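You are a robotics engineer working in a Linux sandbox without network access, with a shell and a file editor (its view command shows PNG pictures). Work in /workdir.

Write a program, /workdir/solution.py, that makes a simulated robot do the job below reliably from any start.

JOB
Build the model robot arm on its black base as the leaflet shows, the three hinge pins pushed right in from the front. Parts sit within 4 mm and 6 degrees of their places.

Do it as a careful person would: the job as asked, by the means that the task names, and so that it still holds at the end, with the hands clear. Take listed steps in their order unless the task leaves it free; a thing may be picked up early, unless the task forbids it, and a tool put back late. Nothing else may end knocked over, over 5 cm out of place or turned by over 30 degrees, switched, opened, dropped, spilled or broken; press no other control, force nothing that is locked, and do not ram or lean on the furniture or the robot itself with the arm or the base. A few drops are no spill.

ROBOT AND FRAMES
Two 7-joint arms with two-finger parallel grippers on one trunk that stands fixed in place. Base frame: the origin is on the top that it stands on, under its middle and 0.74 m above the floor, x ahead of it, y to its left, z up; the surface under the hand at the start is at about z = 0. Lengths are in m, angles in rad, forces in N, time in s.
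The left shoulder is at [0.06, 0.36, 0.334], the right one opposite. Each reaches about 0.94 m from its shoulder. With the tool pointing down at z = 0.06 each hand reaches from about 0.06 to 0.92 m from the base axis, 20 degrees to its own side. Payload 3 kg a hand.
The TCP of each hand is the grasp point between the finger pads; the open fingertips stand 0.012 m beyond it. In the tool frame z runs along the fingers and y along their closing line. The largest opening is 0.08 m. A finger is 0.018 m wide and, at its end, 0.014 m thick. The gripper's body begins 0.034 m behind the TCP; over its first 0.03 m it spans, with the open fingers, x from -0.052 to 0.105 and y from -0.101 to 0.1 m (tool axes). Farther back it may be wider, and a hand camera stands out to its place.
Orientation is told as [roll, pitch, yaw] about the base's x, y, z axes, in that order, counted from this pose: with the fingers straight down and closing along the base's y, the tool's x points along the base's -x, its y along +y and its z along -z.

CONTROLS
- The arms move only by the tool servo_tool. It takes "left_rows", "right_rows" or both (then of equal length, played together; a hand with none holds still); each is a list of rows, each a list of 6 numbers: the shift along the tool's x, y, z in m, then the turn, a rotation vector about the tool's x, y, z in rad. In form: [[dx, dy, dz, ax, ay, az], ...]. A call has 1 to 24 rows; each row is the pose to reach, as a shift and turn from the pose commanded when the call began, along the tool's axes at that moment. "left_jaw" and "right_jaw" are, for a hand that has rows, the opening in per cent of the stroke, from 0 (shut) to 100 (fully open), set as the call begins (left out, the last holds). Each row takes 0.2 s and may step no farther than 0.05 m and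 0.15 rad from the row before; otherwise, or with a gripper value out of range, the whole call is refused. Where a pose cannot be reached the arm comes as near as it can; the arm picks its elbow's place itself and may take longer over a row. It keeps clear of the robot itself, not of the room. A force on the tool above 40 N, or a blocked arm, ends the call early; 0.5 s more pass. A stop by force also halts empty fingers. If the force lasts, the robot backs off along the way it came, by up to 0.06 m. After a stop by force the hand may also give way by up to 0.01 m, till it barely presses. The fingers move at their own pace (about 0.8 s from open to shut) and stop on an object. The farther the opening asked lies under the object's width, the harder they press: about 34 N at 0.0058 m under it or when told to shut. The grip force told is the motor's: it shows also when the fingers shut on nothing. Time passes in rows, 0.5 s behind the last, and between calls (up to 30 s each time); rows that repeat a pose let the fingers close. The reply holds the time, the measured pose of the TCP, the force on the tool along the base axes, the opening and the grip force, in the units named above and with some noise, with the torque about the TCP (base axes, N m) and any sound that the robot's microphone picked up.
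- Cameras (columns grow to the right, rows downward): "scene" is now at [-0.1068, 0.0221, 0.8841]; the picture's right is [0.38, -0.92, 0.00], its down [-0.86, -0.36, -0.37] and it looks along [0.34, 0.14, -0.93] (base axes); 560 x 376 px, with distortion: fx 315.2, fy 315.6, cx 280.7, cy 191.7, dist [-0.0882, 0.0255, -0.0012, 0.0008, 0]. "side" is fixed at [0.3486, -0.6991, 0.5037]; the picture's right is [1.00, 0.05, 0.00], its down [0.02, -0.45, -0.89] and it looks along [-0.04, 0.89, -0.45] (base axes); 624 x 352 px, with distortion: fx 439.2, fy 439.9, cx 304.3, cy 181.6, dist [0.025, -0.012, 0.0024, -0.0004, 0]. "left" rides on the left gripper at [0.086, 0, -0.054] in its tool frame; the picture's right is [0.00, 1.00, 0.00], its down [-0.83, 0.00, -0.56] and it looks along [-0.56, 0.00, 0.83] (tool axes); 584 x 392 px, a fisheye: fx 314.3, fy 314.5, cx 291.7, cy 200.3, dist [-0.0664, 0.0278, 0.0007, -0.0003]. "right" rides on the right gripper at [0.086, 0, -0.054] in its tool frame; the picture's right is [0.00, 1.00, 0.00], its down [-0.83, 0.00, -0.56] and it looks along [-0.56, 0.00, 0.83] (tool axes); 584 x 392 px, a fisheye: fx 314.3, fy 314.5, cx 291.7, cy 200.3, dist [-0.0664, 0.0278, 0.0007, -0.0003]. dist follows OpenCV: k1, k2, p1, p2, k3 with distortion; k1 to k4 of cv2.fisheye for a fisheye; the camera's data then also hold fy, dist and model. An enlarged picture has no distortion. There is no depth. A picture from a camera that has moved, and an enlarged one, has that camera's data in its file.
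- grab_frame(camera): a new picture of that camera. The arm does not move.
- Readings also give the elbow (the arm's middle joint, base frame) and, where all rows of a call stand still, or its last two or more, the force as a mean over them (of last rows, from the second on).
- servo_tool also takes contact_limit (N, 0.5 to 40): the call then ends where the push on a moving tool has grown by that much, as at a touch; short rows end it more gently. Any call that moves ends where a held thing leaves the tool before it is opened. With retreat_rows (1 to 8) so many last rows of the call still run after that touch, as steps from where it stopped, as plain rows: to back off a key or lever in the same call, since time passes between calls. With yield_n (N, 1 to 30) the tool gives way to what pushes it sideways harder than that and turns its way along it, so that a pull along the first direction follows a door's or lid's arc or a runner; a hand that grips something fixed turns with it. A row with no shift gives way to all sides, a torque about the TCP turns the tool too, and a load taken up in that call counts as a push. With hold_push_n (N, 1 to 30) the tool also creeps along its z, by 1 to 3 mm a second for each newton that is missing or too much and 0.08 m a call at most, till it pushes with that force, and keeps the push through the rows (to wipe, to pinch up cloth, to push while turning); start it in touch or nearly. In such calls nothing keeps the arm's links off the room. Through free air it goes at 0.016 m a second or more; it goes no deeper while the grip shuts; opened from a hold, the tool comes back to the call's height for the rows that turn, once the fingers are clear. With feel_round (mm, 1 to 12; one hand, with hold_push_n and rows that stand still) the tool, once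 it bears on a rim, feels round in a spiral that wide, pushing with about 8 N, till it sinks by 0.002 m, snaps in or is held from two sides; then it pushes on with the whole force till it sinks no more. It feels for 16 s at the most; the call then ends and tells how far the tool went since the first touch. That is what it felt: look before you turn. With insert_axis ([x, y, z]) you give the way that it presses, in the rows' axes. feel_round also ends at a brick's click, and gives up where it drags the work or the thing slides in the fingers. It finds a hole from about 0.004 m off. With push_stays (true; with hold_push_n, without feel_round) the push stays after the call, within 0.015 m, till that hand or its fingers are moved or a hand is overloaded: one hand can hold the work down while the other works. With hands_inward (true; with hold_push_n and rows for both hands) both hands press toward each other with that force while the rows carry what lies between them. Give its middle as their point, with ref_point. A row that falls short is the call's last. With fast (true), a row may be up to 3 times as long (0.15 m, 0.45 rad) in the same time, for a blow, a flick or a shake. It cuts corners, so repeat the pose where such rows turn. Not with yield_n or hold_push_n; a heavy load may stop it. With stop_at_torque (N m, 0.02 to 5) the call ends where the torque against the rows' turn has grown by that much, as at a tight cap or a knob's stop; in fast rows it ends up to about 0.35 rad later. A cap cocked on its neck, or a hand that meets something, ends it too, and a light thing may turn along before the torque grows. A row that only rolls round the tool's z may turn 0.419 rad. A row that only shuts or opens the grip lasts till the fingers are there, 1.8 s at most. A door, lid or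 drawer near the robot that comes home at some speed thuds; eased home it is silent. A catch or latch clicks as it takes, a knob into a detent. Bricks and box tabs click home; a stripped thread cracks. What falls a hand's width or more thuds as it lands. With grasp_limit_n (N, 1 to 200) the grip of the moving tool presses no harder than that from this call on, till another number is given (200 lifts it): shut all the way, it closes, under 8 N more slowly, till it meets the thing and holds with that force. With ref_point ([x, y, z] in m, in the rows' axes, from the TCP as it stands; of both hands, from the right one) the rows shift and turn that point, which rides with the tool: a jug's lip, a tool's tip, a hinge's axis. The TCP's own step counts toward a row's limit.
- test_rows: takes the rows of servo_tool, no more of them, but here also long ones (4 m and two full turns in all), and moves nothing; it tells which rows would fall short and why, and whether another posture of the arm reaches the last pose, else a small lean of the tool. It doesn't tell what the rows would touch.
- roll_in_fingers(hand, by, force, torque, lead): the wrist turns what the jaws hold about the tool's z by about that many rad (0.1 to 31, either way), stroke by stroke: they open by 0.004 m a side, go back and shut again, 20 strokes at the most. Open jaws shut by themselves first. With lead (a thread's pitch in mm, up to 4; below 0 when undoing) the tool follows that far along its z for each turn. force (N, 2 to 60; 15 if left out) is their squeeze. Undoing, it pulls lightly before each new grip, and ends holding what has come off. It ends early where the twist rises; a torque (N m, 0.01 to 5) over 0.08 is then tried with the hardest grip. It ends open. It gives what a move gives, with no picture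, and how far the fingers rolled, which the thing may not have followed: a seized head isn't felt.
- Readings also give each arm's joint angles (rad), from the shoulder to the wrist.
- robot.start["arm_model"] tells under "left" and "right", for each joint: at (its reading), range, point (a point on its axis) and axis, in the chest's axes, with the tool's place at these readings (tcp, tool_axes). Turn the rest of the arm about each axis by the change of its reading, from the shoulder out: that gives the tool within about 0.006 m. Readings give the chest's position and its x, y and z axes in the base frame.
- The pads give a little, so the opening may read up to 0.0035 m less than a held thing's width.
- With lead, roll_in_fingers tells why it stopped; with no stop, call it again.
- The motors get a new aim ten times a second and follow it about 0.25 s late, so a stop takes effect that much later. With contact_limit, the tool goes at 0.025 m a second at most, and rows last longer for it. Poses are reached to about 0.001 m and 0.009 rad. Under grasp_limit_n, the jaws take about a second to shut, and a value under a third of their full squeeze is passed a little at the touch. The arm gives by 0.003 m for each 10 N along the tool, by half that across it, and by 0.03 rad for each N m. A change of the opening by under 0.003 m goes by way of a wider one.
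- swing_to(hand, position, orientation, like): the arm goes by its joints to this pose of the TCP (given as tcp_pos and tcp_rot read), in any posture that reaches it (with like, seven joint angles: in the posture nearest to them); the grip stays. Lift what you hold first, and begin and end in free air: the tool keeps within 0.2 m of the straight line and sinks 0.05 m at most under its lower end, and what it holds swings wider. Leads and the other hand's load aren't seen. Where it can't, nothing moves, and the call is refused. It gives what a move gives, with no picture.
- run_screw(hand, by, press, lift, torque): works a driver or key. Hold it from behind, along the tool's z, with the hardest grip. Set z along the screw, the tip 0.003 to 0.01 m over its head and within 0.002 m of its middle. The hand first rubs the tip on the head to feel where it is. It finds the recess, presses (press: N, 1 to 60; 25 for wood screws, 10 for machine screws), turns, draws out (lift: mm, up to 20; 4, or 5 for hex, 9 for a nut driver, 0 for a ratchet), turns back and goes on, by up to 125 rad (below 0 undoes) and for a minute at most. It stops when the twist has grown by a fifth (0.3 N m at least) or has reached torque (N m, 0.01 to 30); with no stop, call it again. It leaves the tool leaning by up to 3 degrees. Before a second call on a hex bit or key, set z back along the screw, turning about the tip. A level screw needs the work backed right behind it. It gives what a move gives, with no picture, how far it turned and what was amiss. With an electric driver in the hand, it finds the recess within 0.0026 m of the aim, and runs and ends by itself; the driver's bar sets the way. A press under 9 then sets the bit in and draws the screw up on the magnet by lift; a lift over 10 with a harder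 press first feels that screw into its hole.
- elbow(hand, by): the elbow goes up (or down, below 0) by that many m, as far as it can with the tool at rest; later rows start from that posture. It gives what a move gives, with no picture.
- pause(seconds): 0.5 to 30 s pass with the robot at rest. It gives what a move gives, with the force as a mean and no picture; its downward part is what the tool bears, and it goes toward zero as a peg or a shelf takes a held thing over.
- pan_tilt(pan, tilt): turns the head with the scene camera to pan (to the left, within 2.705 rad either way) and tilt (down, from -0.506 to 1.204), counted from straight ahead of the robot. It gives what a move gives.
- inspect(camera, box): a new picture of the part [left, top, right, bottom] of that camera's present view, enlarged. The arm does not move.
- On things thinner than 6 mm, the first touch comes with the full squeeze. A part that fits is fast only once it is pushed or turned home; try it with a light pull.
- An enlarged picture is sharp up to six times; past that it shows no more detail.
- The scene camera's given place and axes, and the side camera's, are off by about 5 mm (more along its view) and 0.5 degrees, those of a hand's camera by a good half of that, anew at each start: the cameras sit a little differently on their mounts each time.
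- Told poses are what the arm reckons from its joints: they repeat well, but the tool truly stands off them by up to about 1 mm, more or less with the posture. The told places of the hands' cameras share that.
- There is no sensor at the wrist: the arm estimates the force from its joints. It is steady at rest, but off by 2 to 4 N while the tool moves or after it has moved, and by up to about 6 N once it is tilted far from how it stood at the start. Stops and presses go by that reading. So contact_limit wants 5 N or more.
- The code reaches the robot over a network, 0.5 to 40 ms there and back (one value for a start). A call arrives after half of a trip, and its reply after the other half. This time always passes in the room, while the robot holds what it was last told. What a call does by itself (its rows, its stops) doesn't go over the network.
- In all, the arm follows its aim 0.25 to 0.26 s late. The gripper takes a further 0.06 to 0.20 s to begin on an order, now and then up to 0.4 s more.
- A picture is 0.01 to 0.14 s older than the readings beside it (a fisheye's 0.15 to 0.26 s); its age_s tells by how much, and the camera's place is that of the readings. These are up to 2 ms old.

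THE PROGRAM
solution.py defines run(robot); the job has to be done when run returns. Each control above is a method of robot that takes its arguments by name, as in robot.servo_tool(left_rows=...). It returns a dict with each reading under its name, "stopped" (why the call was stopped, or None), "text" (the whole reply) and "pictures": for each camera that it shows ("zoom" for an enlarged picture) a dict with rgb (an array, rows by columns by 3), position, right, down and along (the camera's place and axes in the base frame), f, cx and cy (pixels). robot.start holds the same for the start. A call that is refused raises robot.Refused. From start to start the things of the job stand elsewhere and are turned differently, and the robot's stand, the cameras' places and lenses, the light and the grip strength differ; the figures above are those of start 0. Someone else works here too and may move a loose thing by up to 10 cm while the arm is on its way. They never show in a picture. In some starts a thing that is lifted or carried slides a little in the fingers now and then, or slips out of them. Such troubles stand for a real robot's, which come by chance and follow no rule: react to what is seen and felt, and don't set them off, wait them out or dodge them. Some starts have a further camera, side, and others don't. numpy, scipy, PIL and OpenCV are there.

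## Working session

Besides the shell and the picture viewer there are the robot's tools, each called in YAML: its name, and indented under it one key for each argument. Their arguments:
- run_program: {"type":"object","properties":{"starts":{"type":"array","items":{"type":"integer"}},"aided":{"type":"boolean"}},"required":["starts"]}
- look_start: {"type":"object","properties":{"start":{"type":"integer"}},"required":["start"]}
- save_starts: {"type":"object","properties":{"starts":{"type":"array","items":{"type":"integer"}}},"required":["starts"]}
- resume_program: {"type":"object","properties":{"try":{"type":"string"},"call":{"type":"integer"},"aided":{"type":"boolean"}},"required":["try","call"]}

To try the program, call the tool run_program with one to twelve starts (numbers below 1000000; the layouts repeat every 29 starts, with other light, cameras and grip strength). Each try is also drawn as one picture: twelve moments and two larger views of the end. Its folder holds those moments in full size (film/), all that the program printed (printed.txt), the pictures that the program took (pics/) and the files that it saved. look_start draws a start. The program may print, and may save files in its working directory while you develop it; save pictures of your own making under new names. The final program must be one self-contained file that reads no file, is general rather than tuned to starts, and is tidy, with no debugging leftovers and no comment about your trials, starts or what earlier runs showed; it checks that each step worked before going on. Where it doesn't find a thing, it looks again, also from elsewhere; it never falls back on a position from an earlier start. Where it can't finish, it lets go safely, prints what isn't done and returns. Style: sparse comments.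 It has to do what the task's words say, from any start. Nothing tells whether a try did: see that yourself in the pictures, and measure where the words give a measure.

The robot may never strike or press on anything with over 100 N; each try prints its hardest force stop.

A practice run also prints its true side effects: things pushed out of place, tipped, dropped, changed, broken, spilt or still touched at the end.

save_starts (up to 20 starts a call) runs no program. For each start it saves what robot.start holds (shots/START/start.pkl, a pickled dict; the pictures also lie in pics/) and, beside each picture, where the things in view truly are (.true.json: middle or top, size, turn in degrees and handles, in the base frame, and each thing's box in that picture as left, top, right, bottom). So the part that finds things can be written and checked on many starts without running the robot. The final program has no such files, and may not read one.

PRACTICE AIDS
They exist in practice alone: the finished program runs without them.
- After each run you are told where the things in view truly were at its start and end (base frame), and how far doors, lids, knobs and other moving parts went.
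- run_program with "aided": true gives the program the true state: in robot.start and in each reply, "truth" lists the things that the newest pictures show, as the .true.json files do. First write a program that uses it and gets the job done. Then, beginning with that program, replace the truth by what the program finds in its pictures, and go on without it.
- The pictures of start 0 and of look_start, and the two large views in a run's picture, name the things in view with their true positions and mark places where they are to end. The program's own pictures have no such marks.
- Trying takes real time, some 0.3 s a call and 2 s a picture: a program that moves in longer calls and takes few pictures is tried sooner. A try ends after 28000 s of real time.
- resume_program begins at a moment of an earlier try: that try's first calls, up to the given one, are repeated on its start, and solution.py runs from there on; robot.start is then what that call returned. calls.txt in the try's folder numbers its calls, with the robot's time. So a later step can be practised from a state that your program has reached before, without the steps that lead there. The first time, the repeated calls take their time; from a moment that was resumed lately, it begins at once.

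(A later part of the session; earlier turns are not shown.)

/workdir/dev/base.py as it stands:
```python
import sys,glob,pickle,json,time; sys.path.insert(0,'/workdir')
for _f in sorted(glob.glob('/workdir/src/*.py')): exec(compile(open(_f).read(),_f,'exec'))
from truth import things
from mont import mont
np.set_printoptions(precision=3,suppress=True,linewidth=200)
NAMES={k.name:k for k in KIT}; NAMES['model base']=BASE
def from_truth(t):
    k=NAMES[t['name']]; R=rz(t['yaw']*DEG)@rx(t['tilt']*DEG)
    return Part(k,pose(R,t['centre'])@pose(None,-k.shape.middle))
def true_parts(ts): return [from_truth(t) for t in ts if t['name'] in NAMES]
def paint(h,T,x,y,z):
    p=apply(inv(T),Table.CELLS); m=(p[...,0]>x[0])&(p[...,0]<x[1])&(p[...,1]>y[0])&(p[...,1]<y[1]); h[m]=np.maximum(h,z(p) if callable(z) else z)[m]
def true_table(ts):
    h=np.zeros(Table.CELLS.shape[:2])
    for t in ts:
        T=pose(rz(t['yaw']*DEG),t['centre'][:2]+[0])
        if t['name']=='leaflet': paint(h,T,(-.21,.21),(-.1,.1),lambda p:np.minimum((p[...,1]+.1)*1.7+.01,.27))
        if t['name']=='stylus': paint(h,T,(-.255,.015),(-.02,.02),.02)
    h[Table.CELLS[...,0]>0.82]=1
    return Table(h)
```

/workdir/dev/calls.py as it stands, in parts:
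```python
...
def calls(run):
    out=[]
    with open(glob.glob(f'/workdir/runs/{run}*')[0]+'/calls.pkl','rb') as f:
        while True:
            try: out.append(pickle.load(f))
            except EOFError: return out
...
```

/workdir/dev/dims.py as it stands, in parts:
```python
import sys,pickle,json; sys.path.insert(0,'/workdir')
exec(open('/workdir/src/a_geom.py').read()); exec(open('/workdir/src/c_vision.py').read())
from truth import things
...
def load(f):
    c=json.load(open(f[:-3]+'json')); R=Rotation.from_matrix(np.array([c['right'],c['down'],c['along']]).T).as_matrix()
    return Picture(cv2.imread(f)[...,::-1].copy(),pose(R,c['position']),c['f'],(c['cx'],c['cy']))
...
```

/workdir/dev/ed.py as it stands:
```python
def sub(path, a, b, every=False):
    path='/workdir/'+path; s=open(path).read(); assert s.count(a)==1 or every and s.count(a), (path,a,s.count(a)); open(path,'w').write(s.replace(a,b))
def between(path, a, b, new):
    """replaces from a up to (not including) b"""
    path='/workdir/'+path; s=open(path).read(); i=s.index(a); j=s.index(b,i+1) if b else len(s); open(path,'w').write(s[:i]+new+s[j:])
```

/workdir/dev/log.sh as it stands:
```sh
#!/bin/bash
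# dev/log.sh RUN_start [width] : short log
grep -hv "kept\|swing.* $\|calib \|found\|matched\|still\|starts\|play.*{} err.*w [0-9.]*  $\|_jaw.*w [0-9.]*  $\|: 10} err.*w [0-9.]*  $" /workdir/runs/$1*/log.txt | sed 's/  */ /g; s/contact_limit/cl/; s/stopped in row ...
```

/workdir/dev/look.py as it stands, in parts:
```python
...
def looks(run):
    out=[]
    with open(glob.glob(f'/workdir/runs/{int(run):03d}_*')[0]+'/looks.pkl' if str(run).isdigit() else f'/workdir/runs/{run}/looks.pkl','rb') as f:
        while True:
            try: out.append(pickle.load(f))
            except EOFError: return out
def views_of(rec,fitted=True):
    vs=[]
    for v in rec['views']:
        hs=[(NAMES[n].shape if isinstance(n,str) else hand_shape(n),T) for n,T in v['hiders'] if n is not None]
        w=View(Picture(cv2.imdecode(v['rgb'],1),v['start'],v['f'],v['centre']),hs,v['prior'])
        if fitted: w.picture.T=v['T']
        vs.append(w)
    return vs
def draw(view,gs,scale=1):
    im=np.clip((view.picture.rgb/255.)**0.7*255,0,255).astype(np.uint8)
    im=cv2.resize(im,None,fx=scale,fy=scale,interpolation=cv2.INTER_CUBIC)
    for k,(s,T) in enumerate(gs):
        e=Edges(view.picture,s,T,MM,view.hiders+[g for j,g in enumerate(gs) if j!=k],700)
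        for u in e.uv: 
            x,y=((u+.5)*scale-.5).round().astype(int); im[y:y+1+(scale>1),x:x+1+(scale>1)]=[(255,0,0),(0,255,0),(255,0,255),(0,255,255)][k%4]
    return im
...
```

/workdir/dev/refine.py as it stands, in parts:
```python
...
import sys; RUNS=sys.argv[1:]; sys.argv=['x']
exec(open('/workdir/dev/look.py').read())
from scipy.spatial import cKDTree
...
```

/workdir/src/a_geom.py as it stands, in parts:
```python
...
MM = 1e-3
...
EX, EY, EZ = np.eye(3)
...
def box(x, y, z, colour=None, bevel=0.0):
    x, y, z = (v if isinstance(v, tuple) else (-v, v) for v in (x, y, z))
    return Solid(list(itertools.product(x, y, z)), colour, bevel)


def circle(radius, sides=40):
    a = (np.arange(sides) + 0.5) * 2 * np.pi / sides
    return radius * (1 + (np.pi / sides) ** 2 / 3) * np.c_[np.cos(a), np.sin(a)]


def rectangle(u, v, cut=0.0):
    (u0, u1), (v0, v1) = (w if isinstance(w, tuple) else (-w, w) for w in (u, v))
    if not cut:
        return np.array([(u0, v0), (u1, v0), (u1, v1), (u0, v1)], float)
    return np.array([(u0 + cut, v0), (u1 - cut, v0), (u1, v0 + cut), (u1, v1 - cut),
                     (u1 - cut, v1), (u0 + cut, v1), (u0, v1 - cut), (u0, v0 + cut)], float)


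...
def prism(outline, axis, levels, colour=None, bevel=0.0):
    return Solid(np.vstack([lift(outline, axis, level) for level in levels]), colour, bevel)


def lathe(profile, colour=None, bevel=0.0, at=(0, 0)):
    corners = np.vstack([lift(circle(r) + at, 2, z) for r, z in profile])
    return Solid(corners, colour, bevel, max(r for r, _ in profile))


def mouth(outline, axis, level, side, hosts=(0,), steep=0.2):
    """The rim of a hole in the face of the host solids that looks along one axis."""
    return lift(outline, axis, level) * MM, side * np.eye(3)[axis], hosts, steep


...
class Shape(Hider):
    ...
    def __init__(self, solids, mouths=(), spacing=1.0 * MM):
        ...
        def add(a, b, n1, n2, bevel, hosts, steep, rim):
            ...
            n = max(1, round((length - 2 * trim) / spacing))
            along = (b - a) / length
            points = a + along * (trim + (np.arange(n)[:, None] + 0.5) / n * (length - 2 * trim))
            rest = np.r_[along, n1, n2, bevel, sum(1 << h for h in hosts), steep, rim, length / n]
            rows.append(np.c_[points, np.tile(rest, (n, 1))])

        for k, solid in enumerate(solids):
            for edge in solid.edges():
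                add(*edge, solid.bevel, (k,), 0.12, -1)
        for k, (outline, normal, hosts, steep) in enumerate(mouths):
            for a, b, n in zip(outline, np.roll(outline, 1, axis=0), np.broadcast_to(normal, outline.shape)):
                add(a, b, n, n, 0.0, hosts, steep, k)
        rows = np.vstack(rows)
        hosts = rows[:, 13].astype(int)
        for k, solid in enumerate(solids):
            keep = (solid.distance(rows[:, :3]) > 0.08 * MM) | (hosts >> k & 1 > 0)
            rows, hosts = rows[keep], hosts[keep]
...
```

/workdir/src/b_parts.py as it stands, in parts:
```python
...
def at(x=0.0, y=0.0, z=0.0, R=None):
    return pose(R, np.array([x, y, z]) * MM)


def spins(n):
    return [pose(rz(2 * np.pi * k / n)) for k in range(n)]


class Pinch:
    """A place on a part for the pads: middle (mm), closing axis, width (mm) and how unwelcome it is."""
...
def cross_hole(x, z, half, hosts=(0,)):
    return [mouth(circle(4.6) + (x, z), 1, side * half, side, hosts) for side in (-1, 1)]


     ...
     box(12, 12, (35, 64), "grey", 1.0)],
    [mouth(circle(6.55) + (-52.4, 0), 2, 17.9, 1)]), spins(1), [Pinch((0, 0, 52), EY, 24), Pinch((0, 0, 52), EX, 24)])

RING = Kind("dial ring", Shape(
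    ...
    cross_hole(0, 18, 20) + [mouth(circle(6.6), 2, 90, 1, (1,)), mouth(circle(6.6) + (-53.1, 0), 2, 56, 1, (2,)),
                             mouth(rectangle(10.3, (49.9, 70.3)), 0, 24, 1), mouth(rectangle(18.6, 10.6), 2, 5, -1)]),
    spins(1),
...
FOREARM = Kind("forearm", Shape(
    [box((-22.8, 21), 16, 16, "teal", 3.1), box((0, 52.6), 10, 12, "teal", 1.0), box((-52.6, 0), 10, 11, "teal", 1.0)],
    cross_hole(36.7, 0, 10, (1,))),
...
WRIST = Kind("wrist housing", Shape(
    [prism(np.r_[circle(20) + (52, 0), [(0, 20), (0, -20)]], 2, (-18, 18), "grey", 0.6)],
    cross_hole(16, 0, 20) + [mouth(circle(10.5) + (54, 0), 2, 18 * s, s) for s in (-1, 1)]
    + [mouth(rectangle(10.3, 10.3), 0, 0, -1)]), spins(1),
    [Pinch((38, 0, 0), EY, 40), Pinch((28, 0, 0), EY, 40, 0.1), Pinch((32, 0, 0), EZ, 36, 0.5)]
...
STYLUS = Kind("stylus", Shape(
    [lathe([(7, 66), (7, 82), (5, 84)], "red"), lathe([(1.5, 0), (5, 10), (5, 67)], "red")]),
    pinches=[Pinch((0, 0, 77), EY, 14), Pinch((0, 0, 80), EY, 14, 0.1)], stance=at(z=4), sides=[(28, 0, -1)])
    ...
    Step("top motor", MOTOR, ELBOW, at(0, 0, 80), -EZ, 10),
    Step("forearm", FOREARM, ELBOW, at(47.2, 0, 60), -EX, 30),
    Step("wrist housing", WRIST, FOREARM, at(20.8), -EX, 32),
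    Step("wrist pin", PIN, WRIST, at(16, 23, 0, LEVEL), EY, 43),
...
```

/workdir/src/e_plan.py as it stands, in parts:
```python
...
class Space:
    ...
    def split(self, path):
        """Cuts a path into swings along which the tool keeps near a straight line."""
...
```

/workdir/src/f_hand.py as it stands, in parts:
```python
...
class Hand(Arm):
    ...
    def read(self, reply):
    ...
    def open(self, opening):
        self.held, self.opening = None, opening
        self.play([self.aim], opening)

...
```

View /tmp/look.png

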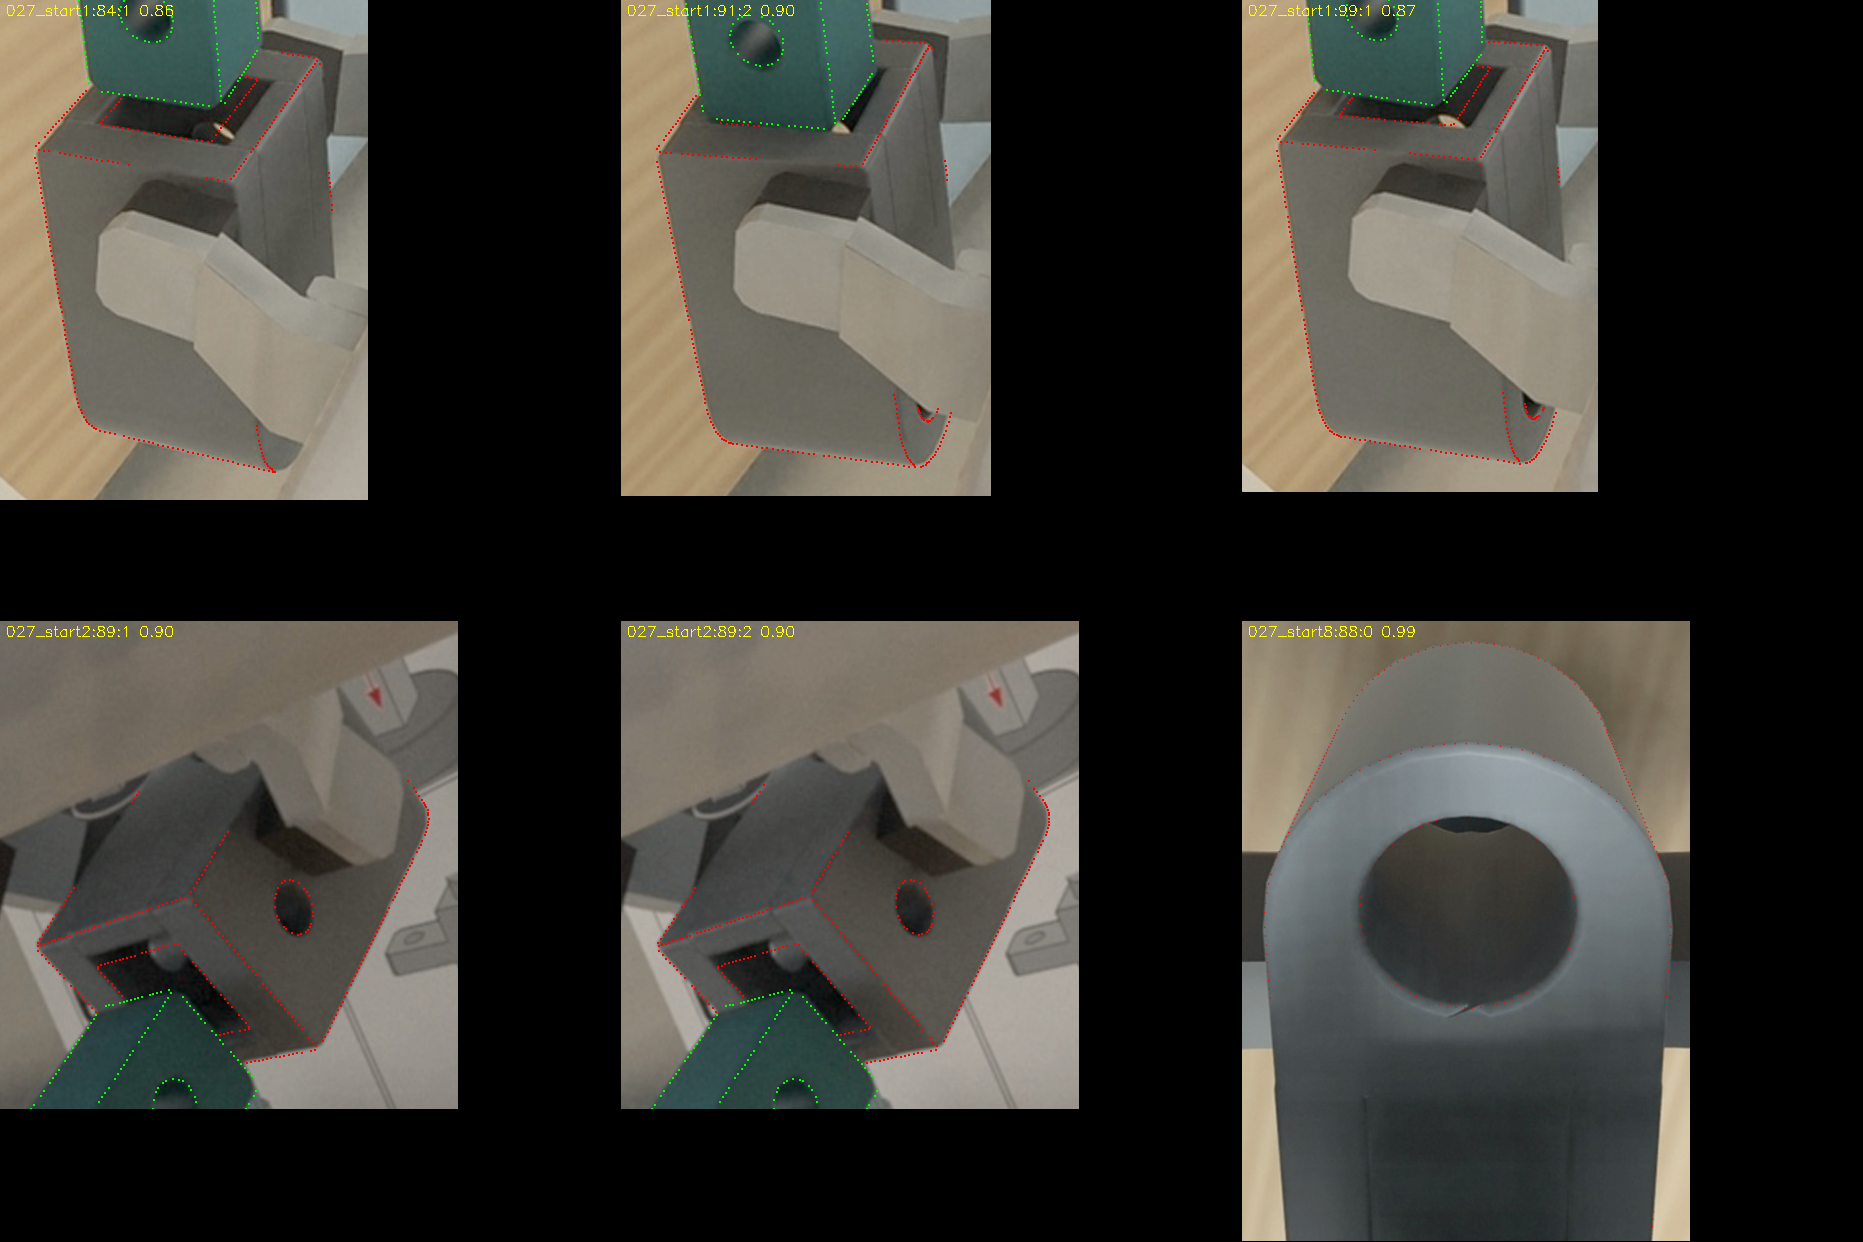

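```bash
cd /workdir && export OMP_NUM_THREADS=1 OPENBLAS_NUM_THREADS=1 && python - <<'E'
exec(open('dev/ed.py').read())
between('src/b_parts.py','    [box((-22.8, 21)','    spins(1),\n    [Pinch((x, 0, 0), EY, 32','''    [box((-22.8, 21.2), 16, 16, "teal", 3.8), prism(rectangle((0, 52.8), 12, 1.2), 1, (-10, 10), "teal", 0.8),
     box((-52.7, 0), 10, 10, "teal", 1.0)], cross_hole(37, 0, 10, (1,))),
''')
sub('src/b_parts.py','[(0, 20), (0, -20)]], 2, (-18, 18)','[(0.3, 20), (0.3, -20)]], 2, (-17.9, 17.9)')
sub('src/b_parts.py','[mouth(circle(10.5) + (54, 0), 2, 18 * s, s) for s in (-1, 1)]\n    + [mouth(rectangle(10.3, 10.3), 0, 0, -1)]','[mouth(circle(10.55) + (54, 0), 2, 17.9 * s, s) for s in (-1, 1)]\n    + [mouth(rectangle(10.4, 12.6), 0, 0.3, -1)]')
sub('src/b_parts.py','rectangle(10.3, (49.9, 70.3))','rectangle(10.5, (49.5, 70.3))')
sub('src/b_parts.py','lathe([(1.5, 0), (5, 10), (5, 67)], "red")','lathe([(1.5, 0), (4.9, 7.6), (4.9, 67)], "red")')
sub('src/b_parts.py','at(47.2, 0, 60)','at(47, 0, 60)')
sub('src/b_parts.py','FOREARM, at(20.8)','FOREARM, at(21)')
sub('src/a_geom.py','add(*edge, solid.bevel, (k,), 0.12, -1)','add(*edge, solid.bevel, (k,), 0.12 if solid.bevel < 2 * MM else 1, -1)')
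E
dev/log.sh 027_start8 190 | sed -n '/STEP wrist housing/,/STEP wrist pin/p';  dev/log.sh 027_start1 190 | sed -n '/STEP wrist housing/,/STEP wrist pin/p' | head -60; cat dev/replay.py | head -40
```

```text
 56/18.1 STEP wrist housing wrist housing left fit [ 0.3 0.1 -0.9] [ 0.0 -0.3 -0.9] skew 0.000
 57/18.4 spot 0.995 190 [ 0.2 0.0 -0.7 1.6 -1.9 -1.1 ]
 57/18.5 spot 0.998 191 [ 0.3 -0.3 -0.4 -2.5 0.7 4.4]
 57/18.8 halved 3 left [-0.044, -0.087, 1.356, 2.602, -0.22, 0.565, 0.305] [-0.461, -0.415, 1.366, 2.592, 1.133, 0.612, 1.742]
 58/19.0 align [(0.99, 177)] held [-0.1 -0.3 -0.8 1.0 -3.4 -3.3] host [] wrong [-0.6 -0.7 -0.3]
 58/19.2 align [(1.0, 178), (0.0, 0)] held [-0.1 -0.0 0.2 -0.2 -1.1 -0.6] host [0. 0. 0. 0. 0. 0.] wrong [-0.1 1.7 1.7]
 58/19.2 vantage inf doubt 3.078
 58/19.2 doubt 3.078
 58/19.3 play left 7 {'cl': 5} err [-0.0 0.0 0.0 3.1 -0.1 -2.3] F [ 0.6 -1.5 -0.9] w 0.040 
 58/19.4 align [(1.0, 177), (0.0, 0)] held [ 0.0 0.0 0.0 -0.7 0.3 0.4] host [0. 0. 0. 0. 0. 0.] wrong [-0.7 1.2 0.9]
 58/19.4 short 17.465 push -1.550 wrong [-0.7 1.2 0.9]
 58/19.6 play left 8 {'cl': 5} err [-0.6 -0.4 0.1 3.1 -0.1 -2.3] F [ 0.1 -2.8 0.4] w 0.040 
 58/19.7 align [(0.99, 178), (0.0, 0)] held [-0.3 0.0 0.1 -0.7 -0.0 -0.3] host [0. 0. 0. 0. 0. 0.] wrong [ 1.1 -0.2 0.7]
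 58/19.7 short -1.243 push -3.322 wrong [ 1.1 -0.2 0.7]
 58/19.9 check wrist housing 0.854 119 rel [ 2. -0.6 -0.1 -34.9 23.3 -6.1] wrong [-0.2 3.1 -1.1]
 58/19.9 direct wrist pin 0.725
 58/19.9 STEP wrist pin hinge pin left fit [ 0.3 -0. -0.9] [ 0.2 0.3 -0.9] skew 0.000
 54/15.7 STEP wrist housing wrist housing left fit [ 0.1 0.1 -0.9] [-0.1 -0.0 -0.9] skew 0.000
 55/15.9 spot 0.933 329 [-0.1 0.3 -0.2 -1.7 2.3 4.3]
 55/16.0 spot 0.936 329 [-0.4 -0.3 -0.5 -1.5 3.6 4.4]
 56/16.4 align [(0.83, 213)] held [ 0. 0.9 -1.6 -6.8 14.2 -1.9] host [] wrong [ 1. -0.7 0.2]
 56/16.6 align [(0.78, 133), (0.96, 113)] held [-0.3 -0.1 -0.4 6.1 6.9 3.2] host [ 0.5 -0.1 -1.7 1.4 -36.1 4.8] wrong [ 0.1 -0. -0.2]
 56/16.6 vantage 2.138 doubt 1.187
 56/16.8 align [(0.86, 317), (0.8, 331)] held [ -1.6 -0.2 1. -8.3 -20.2 -8.5] host [ 1.7 -0.4 -1.4 -72.4 -18.9 9.1] wrong [ 0.2 -0.7 1. ]
 56/16.8 doubt 0.600
 56/16.8 align [(0.83, 138), (0.97, 112)] held [ 0.9 0.0 -1.4 11.0 28.0 10.6] host [ -0.7 -0.0 -0.5 15.7 -19.2 -4.9 ] wrong [-0.4 -0.4 -0.9]
 57/16.9 vantage 1.903 doubt 1.187
 57/16.9 align [(0.86, 353), (0.8, 326)] held [ 0.2 -0.0 -0.0 4.7 -6.7 2.2] host [-0.2 -0.0 -0.1 -4.5 -8.4 -4.2] wrong [-0.7 -0.6 0.1]
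 57/16.9 doubt 0.564
 57/17.1 play left 7 {'cl': 5} err [ 7.1 0.5 1.3 0.6 1.1 -2.3 ] F [ 1.1 -1.3 1. ] w 0.040 TOUCH 7
 57/17.1 align [(0.89, 185), (0.69, 171)] held [-2.6 0.0 0.2 -5.3 11.3 3.4] host [ -4.4 -0.4 1.4 -9.0 -28.0 1.8] wrong [-1.2 -0.8 0.2]
 57/17.1 short 31.939 push -1.326 wrong [-1.2 -0.8 0.2]
 57/17.2 play left 7 {'cl': 5} err [16.0 2.5 0.2 0. 0. 0. ] F [ 1.9 -1. 1.5] w 0.040 TOUCH 3
 57/17.3 align [(0.88, 196), (0.66, 189)] held [-0.3 0.1 0.1 -0.1 -2.2 1.0] host [ -1.8 -1. 0.8 0.0 -12.0 -4.8] wrong [-3.1 -1.4 0.7]
 57/17.3 short 32.875 push -2.601 wrong [-3.1 -1.4 0.7]
 57/17.5 align [(0.93, 110), (0.92, 111)] held [ 2.6 -0.2 -0.2 -6.2 -10.3 -11.6] host [ 2.3 -0.2 -0.3 7.6 -20.5 -9.4] wrong [-1.5 -0.6 -0.3]
 58/17.5 vantage 1.895 doubt 1.197
 58/17.7 align [(0.84, 333), (0.68, 311)] held [ 2.0 -0.3 0.1 -11.2 2.3 -6.4 ] host [ 1.6 -0.2 -0.5 5.8 -10.5 -11.3] wrong [-2.6 -0.3 -0.6]
 58/17.7 vantage 1.908 doubt 0.617
 59/17.9 align [(0.85, 539), (0.65, 503)] held [ 2.0 -0.2 0.1 -8.0 0.9 -3.8] host [ 1.8 -0.2 -0.4 4.2 -8.4 -11.9] wrong [-2.5 -0.3 0.4]
 59/17.9 doubt 0.517
 59/18.1 play left 7 {'cl': 5} err [10.1 1.4 -0.1 -1.4 -2.3 4.0] F [ 4.2 -1.3 0.2] w 0.040 TOUCH 5
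 59/18.2 align [(0.87, 193), (0.57, 187)] held [-1.5 0.1 -0.1 7.6 -0.7 4.3 ] host [ -3.0 -0.8 0.8 5.1 -10.0 -9.2] wrong [-2.5 0.1 -0.3]
 59/18.2 short 33.097 push -4.050 wrong [-2.5 0.1 -0.3]
 59/18.2 play left 7 {'cl': 5} err [16.0 1.5 1.2 0.9 0.0 -0.1] F [ 4.1 -2. 0.8] w 0.040 TOUCH 3
 59/18.3 align [(0.86, 195), (0.64, 186)] held [-0.2 0.1 0.2 3.8 0.9 1.7] host [ -1.4 -1.2 0.9 2.7 -13.3 -13.2] wrong [-2.9 -2.1 1.5]
 59/18.3 short 33.614 push -3.474 wrong [-2.9 -2.1 1.5]
 59/18.6 align [(0.93, 127), (0.96, 108)] held [ 2.8 -0.1 -0.7 3.3 -16.0 -7.4] host [ 2.6 -0.0 -0.4 13.2 -14.8 3.0] wrong [-1.6 -0.2 -0.9]
 59/18.6 vantage 1.973 doubt 1.179
 59/18.7 align [(0.88, 323), (0.78, 297)] held [ 2.4 -0.1 -0.3 -1.7 -9.7 -9.5] host [ 2.5 0.0 -0.2 5.1 -6.5 0.2] wrong [-2. -1.2 -0.1]
 59/18.7 doubt 0.583
 59/18.9 align [(0.89, 142), (0.97, 100)] held [ 1.7 -0.1 -0.9 10.1 -9.0 6.6] host [ 3.6 0.6 -2.3 -12.6 44.3 -0.5] wrong [-0.1 -1.1 -1.5]
 60/18.9 vantage 1.925 doubt 1.493
 60/19.0 align [(0.83, 322), (0.82, 305)] held [ 0.8 -0.2 -0.2 -0.3 -0.4 -2.1] host [ 3.5 0.8 -2.1 -7.2 48.3 -2.5] wrong [-0.9 -1. -0.3]
 60/19.0 doubt 0.550
 60/19.1 align [(0.86, 133), (0.95, 128)] held [ 0.8 0.1 -0.9 16.5 -15.4 -0.2 ] host [ 3.1 0.3 -2.0 16.3 14.9 -1.7] wrong [ 0.4 -1.6 -2.4]
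 60/19.1 vantage 1.892 doubt 1.090
 60/19.2 align [(0.85, 341), (0.83, 341)] held [-0.2 0.0 0.1 1.9 4.2 5.0] host [ 3.2 0.4 -1.0 2.2 32.8 2.1] wrong [-1.4 -1.2 0.2]
 60/19.2 doubt 0.550
 60/19.4 play left 7 {'cl': 5} err [ 8.5 0.2 0.0 1.4 -0.3 -5.9] F [ 3.3 -2. 0.2] w 0.040 TOUCH 5
 60/19.5 align [(0.84, 198), (0.66, 194)] held [-2.6 0.0 0.1 1. 5.8 2.7] host [ -3.8 -0.1 1.0 -2.3 -23.7 4.7] wrong [-2.1 -0.7 0.3]
 60/19.5 short 32.621 push -3.347 wrong [-2.1 -0.7 0.3]
 60/19.6 play left 7 {'cl': 5} err [14.4 1.2 1.3 0. 0. 0. ] F [ 3.3 -2.6 1.6] w 0.040 TOUCH 4
 60/19.7 align [(0.85, 202), (0.63, 190)] held [-0.8 0.1 0.0 -1.1 -0.8 2.6] host [ -2.3 -0.8 0.7 -2.4 -20.2 5.7] wrong [-3.4 -1.3 0.8]
 60/19.7 short 32.829 push -4.094 wrong [-3.4 -1.3 0.8]
 61/20.0 align [(0.87, 103), (0.86, 111)] held [ 2.6 -0.2 -0.1 -7.8 -13.4 -14.5] host [ 2.0 0.1 -0.6 -7.1 18.6 -16.9 ] wrong [-3. -1.5 -0.4]
 61/20.0 vantage 1.989 doubt 1.281
 61/20.2 align [(0.9, 281), (0.76, 305)] held [ 2.5 -0.2 0.0 -5.0 -6.0 -8.3 ] host [ 2.1 0.4 -0.4 11.1 3.7 -11.2] wrong [-3.1 -1.1 0.3]
 61/20.2 doubt 0.598
 61/20.3 align [(0.86, 119), (0.89, 120)] held [ 1.6 0.0 -0.8 14.2 -10.7 8.8 ] host [ 4.0 0.6 -2.5 -3.7 39.0 -6.8] wrong [-0.2 -0.4 -1.9]
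 62/20.3 vantage 1.900 doubt 1.357
 62/20.4 align [(0.87, 342), (0.82, 340)] held [ 1.4 0.0 -0.6 7.5 0.3 7.1] host [ 3.3 0.7 -0.9 -5.4 33.8 3.0] wrong [-1. -0.4 0.3]
 62/20.4 doubt 0.525
 62/20.5 align [(0.86, 131), (0.95, 111)] held [ 0.3 0.0 -0.2 9.3 -9.4 1. ] host [ 0.1 0.0 -0.8 19.9 -8.8 -1.1] wrong [-0.3 -0.1 -1.3]
 62/20.5 vantage 1.938 doubt 1.188
 62/20.6 align [(0.84, 347), (0.81, 323)] held [-0.5 0.0 0.4 3.4 -1.4 -3.0] host [ 0.4 -0.0 -0.5 -5.2 1.3 -0.3] wrong [-0.7 -0.3 -0. ]
 62/20.6 doubt 0.570
"""replay(RUN_dir) -> a robot that serves the recorded replies"""
exec(open('/workdir/dev/sv.py').read())
def keep(*a,**k): pass
def keep_survey(*a): pass
def odd(r): return ''
class End(BaseException): pass
class Replay:
    class Refused(Exception): pass
    def __init__(self,run):
        self.dir=glob.glob(f'/workdir/runs/{run}*')[0]; self.calls=[]; self.n=0
        with open(self.dir+'/calls.pkl','rb') as f:
            while True:
                try: self.calls.append(pickle.load(f))
                except EOFError: break
        self.files={}
        for f in sorted(glob.glob(self.dir+'/pics/*.png'),key=lambda f:int(f.split('/')[-1].split('_')[0])): self.files.setdefault(f.split('_')[-1][:-4],[]).append(f)
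        self.start=self.fill(self.calls[0][2])
    def fill(self,r):
        for k,v in r['pictures'].items(): v['rgb']=cv2.imread(self.files[k].pop(0))[...,::-1].copy()
        return r
    def __getattr__(self,name):
        def call(**a):
            self.n+=1
            if self.n>=len(self.calls): raise End('end of record')
            n,args,r=self.calls[self.n]
            if n!=name: raise End(f'diverged at {self.n}: {name} vs {n}')
            if isinstance(r,str): raise self.Refused(r)
            return self.fill(r)
        return call
def frames_of(e):
    out=[]; tb=e.__traceback__
    while tb: out.append(tb.tb_frame); tb=tb.tb_next
    return {f.f_code.co_name:f.f_locals for f in out}
```

```bash
cd /workdir && for s in 2 0; do dev/log.sh 027_start$s 190 | sed -n '/STEP wrist pin/,/STEP tool/p' | tail -n +3; done; dev/log.sh 027_start8 190 | sed -n '/STEP elbow pin/,/STEP base/p' | tail -n +7; dev/log.sh 027_start4 190 | sed -n '/STEP forearm forearm right aside/,$p' | cut -c1-250
```

```text
 72/17.9 spot 0.935 133 [ 0.5 -0.0 0.0 0.1 0.9 -2.9]
 72/18.1 align [(0.95, 156)] held [ 0.2 -0.6 -0.8 -0.7 14.6 10.4] host [] wrong [-0.5 -1. -2.3]
 72/18.2 align [(0.83, 80), (0.95, 193)] held [-0.5 -0.0 0.5 0.1 23.8 -3.1] host [ 2.1 -0.3 -0.1 -7.7 0.2 2.5] wrong [ 0.2 -0.5 -1.5]
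 72/18.2 vantage 2.749 doubt 1.939
 73/18.4 align [(0.89, 206), (0.93, 306)] held [ -1.2 -0.0 0.6 -0.0 -17.4 -2.2] host [ 2.1 -0.2 -0.3 -6.0 -4.0 -0.0] wrong [ 0.6 0.2 -0.3]
 73/18.4 vantage 2.285 doubt 0.910
 73/18.5 align [(0.9, 331), (0.92, 419)] held [ -1.2 -0.0 0.7 -0.2 -18.0 -2.9 ] host [ 2.1 -0.1 -0.4 -6.1 -4.7 -3.5] wrong [ 0.7 0.3 -0.3]
 73/18.5 doubt 0.648
 73/18.6 play left 7 {'cl': 5} err [ 0.3 -0.5 0. 2.4 -3.6 2.2] F [-0.4 -1.5 0.4] w 0.017 
 73/18.7 align [(0.96, 77), (0.92, 99)] held [-0.9 -0.0 0.4 -0.2 -0.3 2.2] host [ 0.1 1.1 -0.0 28.0 -3.0 11.1] wrong [ 0.1 0.9 -0.1]
 73/18.7 short 30.995 push -1.492 wrong [ 0.1 0.9 -0.1]
 73/18.8 play left 7 {'cl': 5} err [ 0.2 -0.4 0.2 2.6 -2.6 0.3] F [-0.4 -1. -0.9] w 0.017 
 73/18.9 align [(1.0, 48), (0.92, 93)] held [-0.1 0. 0.0 -0.1 -0.4 1.1] host [ -0.1 1.0 -0.4 -25.2 2.9 36.5] wrong [-0.3 0.3 -0.7]
 73/18.9 short 14.298 push -1.062 wrong [-0.3 0.3 -0.7]
 73/19.0 play left 7 {'cl': 5} err [ 0.6 -4.1 1.3 2.4 -3.6 2.2] F [ 1.3 -2.2 -0.8] w 0.017 TOUCH 7
 73/19.1 align [(0.95, 22), (0.82, 100)] held [ -0.1 0. 0.1 0.0 -24.1 -0.2] host [ 0.1 0.7 -0.1 41.1 -4.9 32.6] wrong [-0.4 -0.8 -0.3]
 73/19.1 short 2.541 push -1.221 wrong [-0.4 -0.8 -0.3]
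 73/19.2 play left 2 {'cl': 5} err [-0.5 -0.3 -0.1 0.4 1.9 2.1] F [ 0.4 -2.7 0. ] w 0.017 
 73/19.3 align [(0.0, 0), (0.81, 67)] held [0. 0. 0. 0. 0. 0.] host [ -0.3 0.1 -0.5 -97.2 -4.1 41.4] wrong [-1.7 -4.3 -0.6]
 73/19.3 short -1.743 push -2.342 wrong [-1.7 -4.3 -0.6]
 74/19.4 check wrist pin 0.980 91 rel [ 0.6 -3.2 1.4 40.0 -0. -18.9] wrong [-0.2 -0.5 -0.8]
 74/19.4 direct tool flange -0.214
 74/19.4 STEP tool flange tool flange left fit [-0.0 0.0 -1. ] [-0.0 -0.0 -0.9] skew 0.000
 96/26.5 direct wrist pin 0.690
 96/26.5 STEP wrist pin hinge pin right fit [ 0.3 0.0 -0.9] [-0.3 0.1 -0.9] skew 0.000
 97/26.6 spot 0.985 141 [ 1.3 -0.4 0.5 -0.1 0.6 3.7]
 97/26.7 spot 0.974 137 [ 0.4 -0.0 0.4 -0.1 0.5 0.2]
 97/27.0 align [(0.98, 150)] held [ -0.4 0.3 0.6 2.9 -25.9 -8.8] host [] wrong [-1. -0.5 0.1]
 97/27.1 align [(0.94, 144), (1.0, 215)] held [-0.3 0.0 0.0 -0.3 27.2 1.0] host [ 0.3 0.5 -0.1 11.2 6.2 -11.2] wrong [ 0.4 -0. -0.5]
 98/27.1 vantage 1.724 doubt 1.759
 98/27.2 align [(0.86, 275), (0.99, 366)] held [-0.4 0.0 0.2 -0.0 20.0 -0.5] host [ 0.2 0.3 0.1 3.0 7.2 -6.2] wrong [ 0.3 -0.1 0.2]
 98/27.2 doubt 0.501
 98/27.2 play right 7 {'cl': 5} err [-0.0 -0.2 -0.1 -2.2 0.2 2.2] F [ 1.1 0.6 -0.9] w 0.017 
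 98/27.3 align [(0.93, 86), (0.97, 148)] held [ 0.3 -0.0 0.1 3.7 -1.3 -10.3 ] host [-0.6 -0.4 0.0 -3.0 -2.2 3.2] wrong [ 0.4 -0.3 0.8]
 98/27.3 short 28.382 push -0.426 wrong [ 0.4 -0.3 0.8]
 98/27.4 play right 7 {'cl': 5} err [-0.3 -0.2 -0.4 -2.2 0.2 2.2] F [ 0. 1.3 -0.4] w 0.017 
 98/27.4 align [(1.0, 25), (0.98, 175)] held [ 1.8 -0.0 0.4 0.4 -3.9 -1.2 ] host [ 0.2 -1.2 -0.3 -11.5 6.0 -2.0] wrong [ 1.6 -2.7 0.6]
 98/27.4 short 8.654 push 1.017 wrong [ 1.6 -2.7 0.6]
 98/27.5 play right 5 {'cl': 5} err [-0.3 -0.4 0.0 -2.2 0.2 0.2] F [-0.2 1.1 -0.7] w 0.017 
 98/27.5 align [(0.83, 10), (0.96, 172)] held [-0.6 -0. -0.2 -0.0 -0.6 0.1] host [-1.1 -0.2 -0.0 -1.3 1.9 -2.1] wrong [ 0.6 -2.8 0.1]
 98/27.5 short 0.067 push 0.359 wrong [ 0.6 -2.8 0.1]
 98/27.7 check wrist pin 0.958 92 rel [-0.3 -1.7 -0.0 15.4 -0. -3.1] wrong [-0.6 0.8 -0.1]
 99/27.7 direct tool flange -0.202
 99/27.7 STEP tool flange tool flange right fit [ 0.0 -0.0 -1. ] [ 0.0 0.0 -1. ] skew 0.000
 33/9.2 align [(0.85, 188), (0.96, 364)] held [ -0.6 0.0 0.4 -0.8 -25.1 9.3] host [-0.4 0.9 0.1 3.9 -1.2 0.9] wrong [0.3 0.7 0.4]
 33/9.2 doubt 0.572
 33/9.2 play left 7 {'cl': 5} err [-0.4 0.6 -0.0 -1.5 -0.6 4.2] F [-0.4 1.2 2.1] w 0.016 
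 33/9.3 align [(0.8, 73), (0.99, 196)] held [ 0.0 0.0 -0.4 0.3 -18.6 -3.6] host [ 0.0 0.1 -0.3 -0.0 5.8 -12.3] wrong [-0.7 0.2 -0.3]
 33/9.3 short 28.654 push -0.128 wrong [-0.7 0.2 -0.3]
 33/9.3 play left 7 {'cl': 5} err [ 0.4 0.0 0.3 -1.6 0.3 4.2] F [-0.8 0.5 1.7] w 0.016 
 33/9.4 align [(0.78, 35), (0.96, 196)] held [-0.1 -0.0 -0.0 0.4 2.8 -2.5] host [ 0.2 -0.1 -0.2 -0.4 2.1 -0.2] wrong [ 0.1 0.5 -1. ]
 33/9.4 short 11.224 push -0.173 wrong [ 0.1 0.5 -1. ]
 33/9.4 play left 6 {'cl': 5} err [ 0.2 0.3 -0.1 -1.6 0.3 4.2] F [-3. -0.2 1.2] w 0.016 
 33/9.5 align [(0.0, 0), (0.96, 196)] held [ 0. 0. 0. -0. 0. 0.] host [ 0.7 0.0 -0.1 -2.1 9.6 8.1] wrong [-0.7 -1.1 -0.8]
 33/9.5 short -0.900 push -2.462 wrong [-0.7 -1.1 -0.8]
 33/9.6 check elbow pin 0.913 66 rel [-0.6 -1.6 -0.2 1.1 -0. -2.0] wrong [-0.7 0.3 -0.8]
 34/9.6 direct base motor 1.088
 34/9.6 STEP base motor axis motor left fit [-0.5 -0.0 -0.8] [ 0.1 -0.5 -0.8] skew 0.000
104/22.5 STEP forearm forearm right aside [-0.3 -0.1 -0.9] [-0.3 -0.1 -0.9] skew 0.000
104/22.9 align [(0.62, 61)] held [ 10.2 1.1 3.0 -17.0 422.4 16.9] host [] wrong [30.9 16.5 54.2]
104/23.0 play right 6 {'cl': 5} err [ 0.6 0.2 9.4 1.7 -2.7 -1.9 ] F [-0.4 -0.5 0. ] w 0.032 TOUCH 3
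104/23.0 play right 7 {'cl': 5} err [ 0.7 0.2 9.4 1.7 -2.7 -1.9 ] F [-0.3 -0.1 0.2] w 0.032 TOUCH 3
104/23.0 play right 7 {'cl': 5} err [ 0.6 0.2 9.4 1.7 -2.7 -1.9 ] F [0.9 1.4 1. ] w 0.032 TOUCH 2
105/23.1 direct forearm 0.145
105/23.1 STEP forearm forearm right fit [-0.3 -0.2 -0.9] [-0.0 0.0 -1. ] skew 0.000
105/23.3 spot 0.258 226 [ -6.7 -2.9 0.2 0.8 1.0 -152.9]
105/23.3 MISHAP the forearm is not where it should be
109/23.4 no route left [0.248, -0.243, 2.149, 2.815, -0.49, 1.703, 0.967] [0.0, -0.3, 0.0, 1.8, 0.0, 1.64, 0.0] [0.262, 0.963, -1.222, 2.653, 1.255, 0.503, 0.578]
112/23.4 no route left [0.248, -0.243, 2.149, 2.815, -0.49, 1.703, 0.967] [0.0, -0.3, 0.0, 1.8, 0.0, 1.64, 0.0] [0.262, 0.963, -1.222, 2.653, 1.255, 0.503, 0.578]
```

```bash
cd /workdir && export OMP_NUM_THREADS=1 OPENBLAS_NUM_THREADS=1 && python - <<'E'
import pickle,glob,collections
c=collections.Counter()
for f in glob.glob('runs/027_*/calls.pkl'):
    with open(f,'rb') as h:
        while True:
            try: n,a,r=pickle.load(h)
            except EOFError: break
            if isinstance(r,dict):
                for l in r.get('text','').splitlines():
                    if any(w in l for w in('sound','click','thud','hear','microphone')): c[f[5:15],l[:100]]+=1
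print(c)
E
grep -h "kept" runs/027_start4/log.txt | tail -12 | awk '{printf "%s:%s_%s ", $3,$4,$5}'; grep -h "MISHAP\|kept" runs/027_start0/log.txt | grep -A2 MISHAP;  grep -h "MISHAP\|kept" runs/027_start1/log.txt | grep -B1 -A1 MISHAP
```

```text
Counter()
108:align_forearm 109:align_forearm 110:align_forearm 111:align_forearm 112:align_forearm 113:align_forearm 114:align_forearm 115:align_forearm 116:align_forearm 117:align_forearm 118:align_forearm 119:pick_  71/17.7 MISHAP the forearm or its seat does not look as it should
 72/17.9   kept 88 align forearm
 72/18.0   kept 89 align forearm
 46/11.9   kept 59 pick
 46/12.0 MISHAP the right hand did not get through: stopped in row 8 (right hand): the held thing left the tool; the commanded pose is now the measured one
 47/12.5   kept 60 pick
--
 62/20.8   kept 108 align wrist housing
 62/20.8 MISHAP the wrist housing or its seat does not look as it should
 63/21.1   kept 109 align wrist housing
 63/21.1 MISHAP the wrist housing or its seat does not look as it should
 63/21.4   kept 110 align wrist housing
 63/21.8   kept 111 pick
 63/21.8 MISHAP the wrist housing is not where it should be
 65/22.4   kept 112 pick
```

```bash
cd /workdir && export OMP_NUM_THREADS=1 OPENBLAS_NUM_THREADS=1 && cat > /tmp/v.py <<'E'
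import sys; A=sys.argv[1:]; sys.argv=['x']
exec(open('/workdir/dev/look.py').read())
ims=[]
for a in A:
    run,i=a.split(':'); r=looks(run)[int(i)]; v=views_of(r)[0]
    im=draw(v,[(NAMES[g[0]].shape,g[2]) for g in r['guesses'] if g[0]]); cv2.putText(im,a,(5,15),0,.5,(255,255,0)); ims.append(cv2.resize(im,(440,440),interpolation=cv2.INTER_AREA))
ims+=[ims[0]*0]*(-len(ims)%3)
cv2.imwrite('/tmp/look.png',np.vstack([np.hstack(ims[k:k+3]) for k in range(0,len(ims),3)])[...,::-1])
E
cp /tmp/v.py dev/small.py; python dev/small.py 027_start4:118 027_start4:119 027_start0:88 027_start1:109 027_start1:110 027_start1:111
```

```text
(no output)
```

View /tmp/look.png

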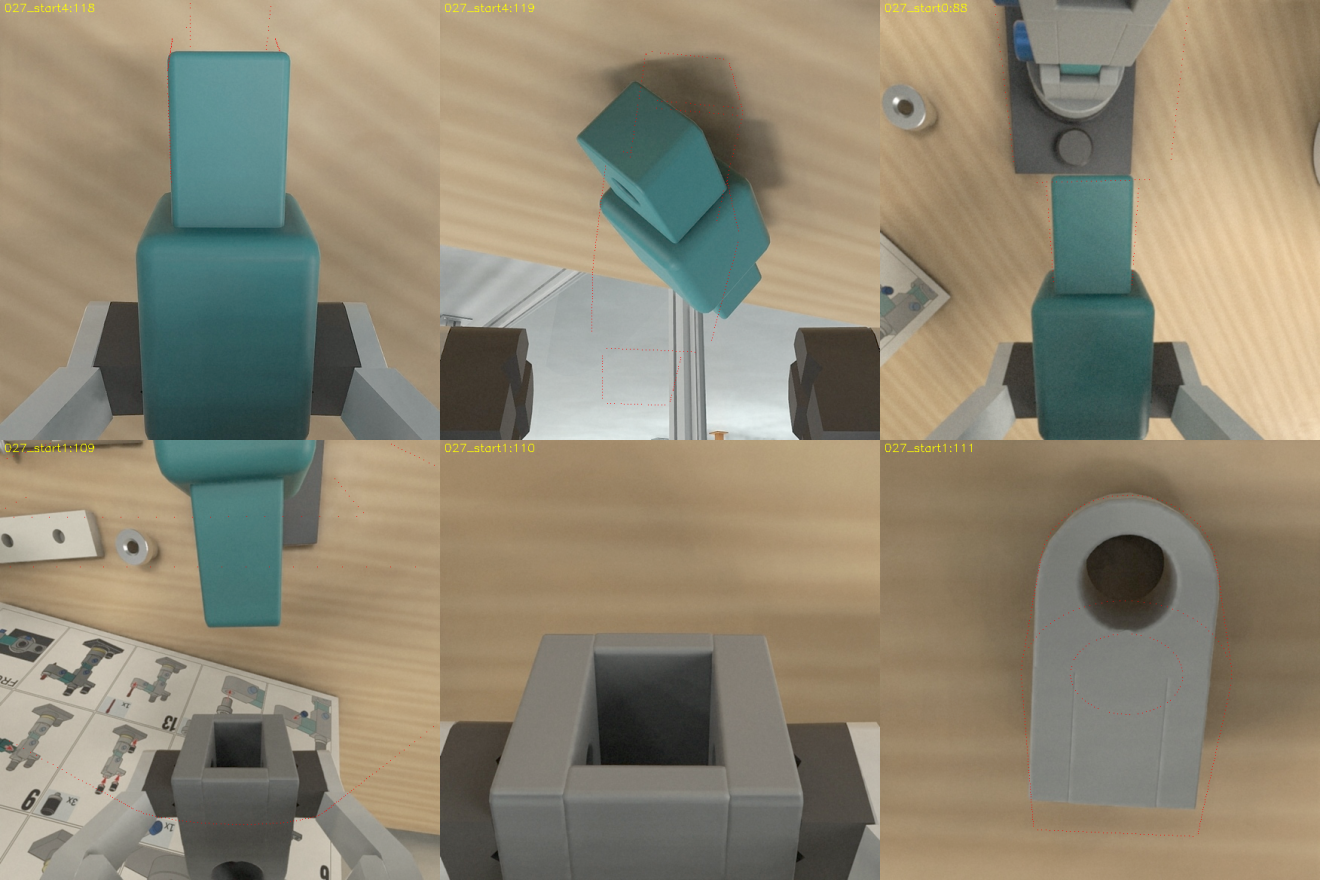

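```bash
cd /workdir && python - <<'E'
import cv2,numpy as np,glob
a=cv2.imread('start0/pics/000_scene.png'); f=cv2.imread('runs/027_start0/film.png'); g=cv2.imread('runs/027_start4/film.png')
print(a.shape, glob.glob('runs/027_start0/film/*')[:30])
A=cv2.resize(a[0:200,130:330],(600,600),interpolation=cv2.INTER_CUBIC); B=cv2.resize(f[660:860,200:400],(600,600),interpolation=cv2.INTER_CUBIC); C=cv2.resize(g[660:860,200:400],(600,600),interpolation=cv2.INTER_CUBIC)
cv2.imwrite('/tmp/look.png',np.hstack([A,B,C]))
E
```

```text
(376, 560, 3) ['runs/027_start0/film/09_763s.png', 'runs/027_start0/film/06_327s.png', 'runs/027_start0/film/04_187s.png', 'runs/027_start0/film/02_89s.png', 'runs/027_start0/film/11_1006s.png', 'runs/027_start0/film/05_263s.png', 'runs/027_start0/film/03_130s.png', 'runs/027_start0/film/01_34s.png', 'runs/027_start0/film/00_0s.png', 'runs/027_start0/film/07_449s.png', 'runs/027_start0/film/10_895s.png', 'runs/027_start0/film/08_618s.png']
```

View /tmp/look.png

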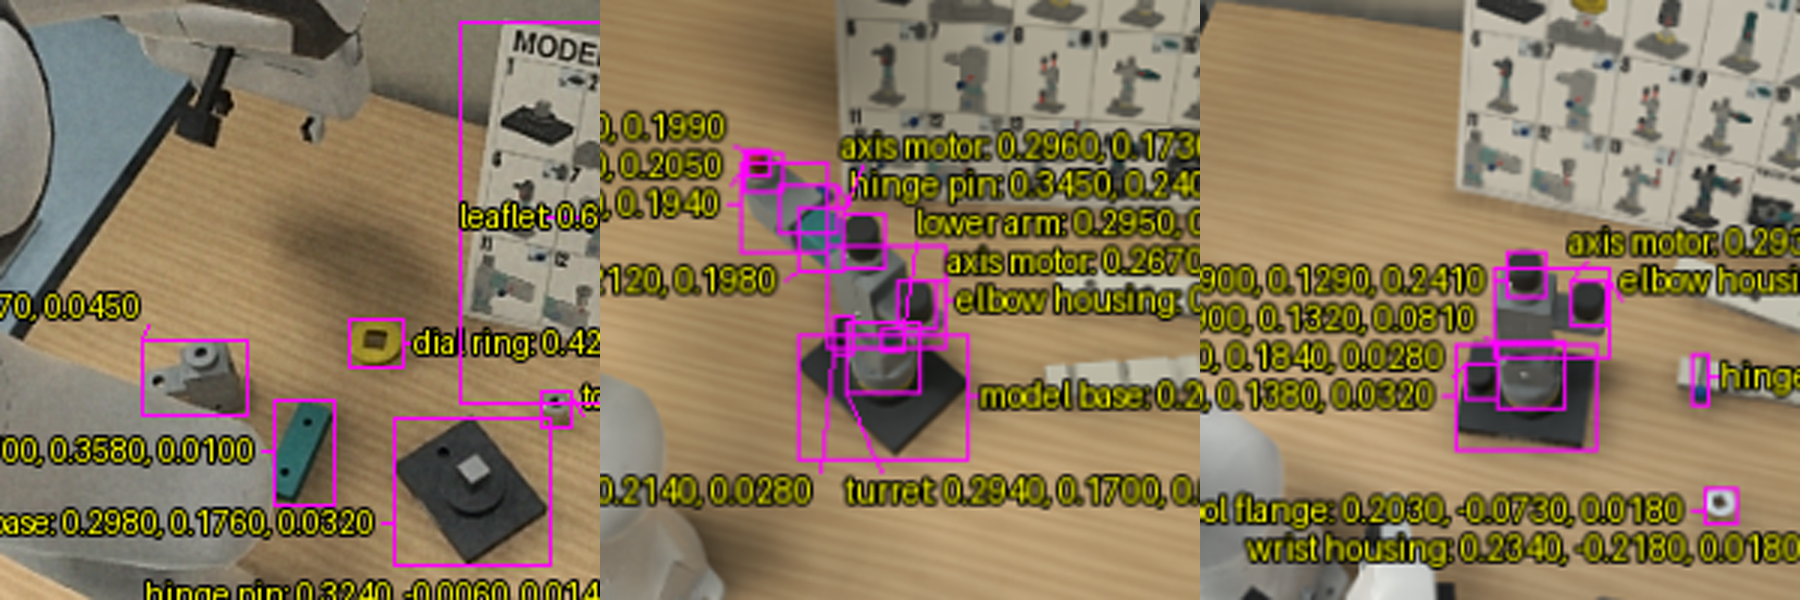

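```bash
cd /workdir && export OMP_NUM_THREADS=1 OPENBLAS_NUM_THREADS=1 && grep -h "STEP wrist pin" runs/027_start2/log.txt; grep -h "kept" runs/027_start2/log.txt | tail -22 | awk '{printf "%s:%s_%s ", $3,$4,$5}'; python dev/small.py 027_start2:102 027_start2:103 027_start2:104 027_start2:105 027_start2:106 027_start2:101
```

```text
 71/17.6 STEP wrist pin hinge pin left fit [ 0.09 -0.01 -1.  ] [-0.26  0.14 -0.95] skew 0.000
97:pick_ 98:align_hinge 99:align_hinge 100:align_hinge 101:align_hinge 102:align_hinge 103:align_hinge 104:align_hinge 105:align_hinge 106:after_wrist 107:pick_ 108:pick_ 109:align_tool 110:align_tool 111:align_tool 112:after_tool 113:pick_ 114:pick_ 115:align_stylus 116:align_stylus 117:align_stylus 118:after_stylus 
```

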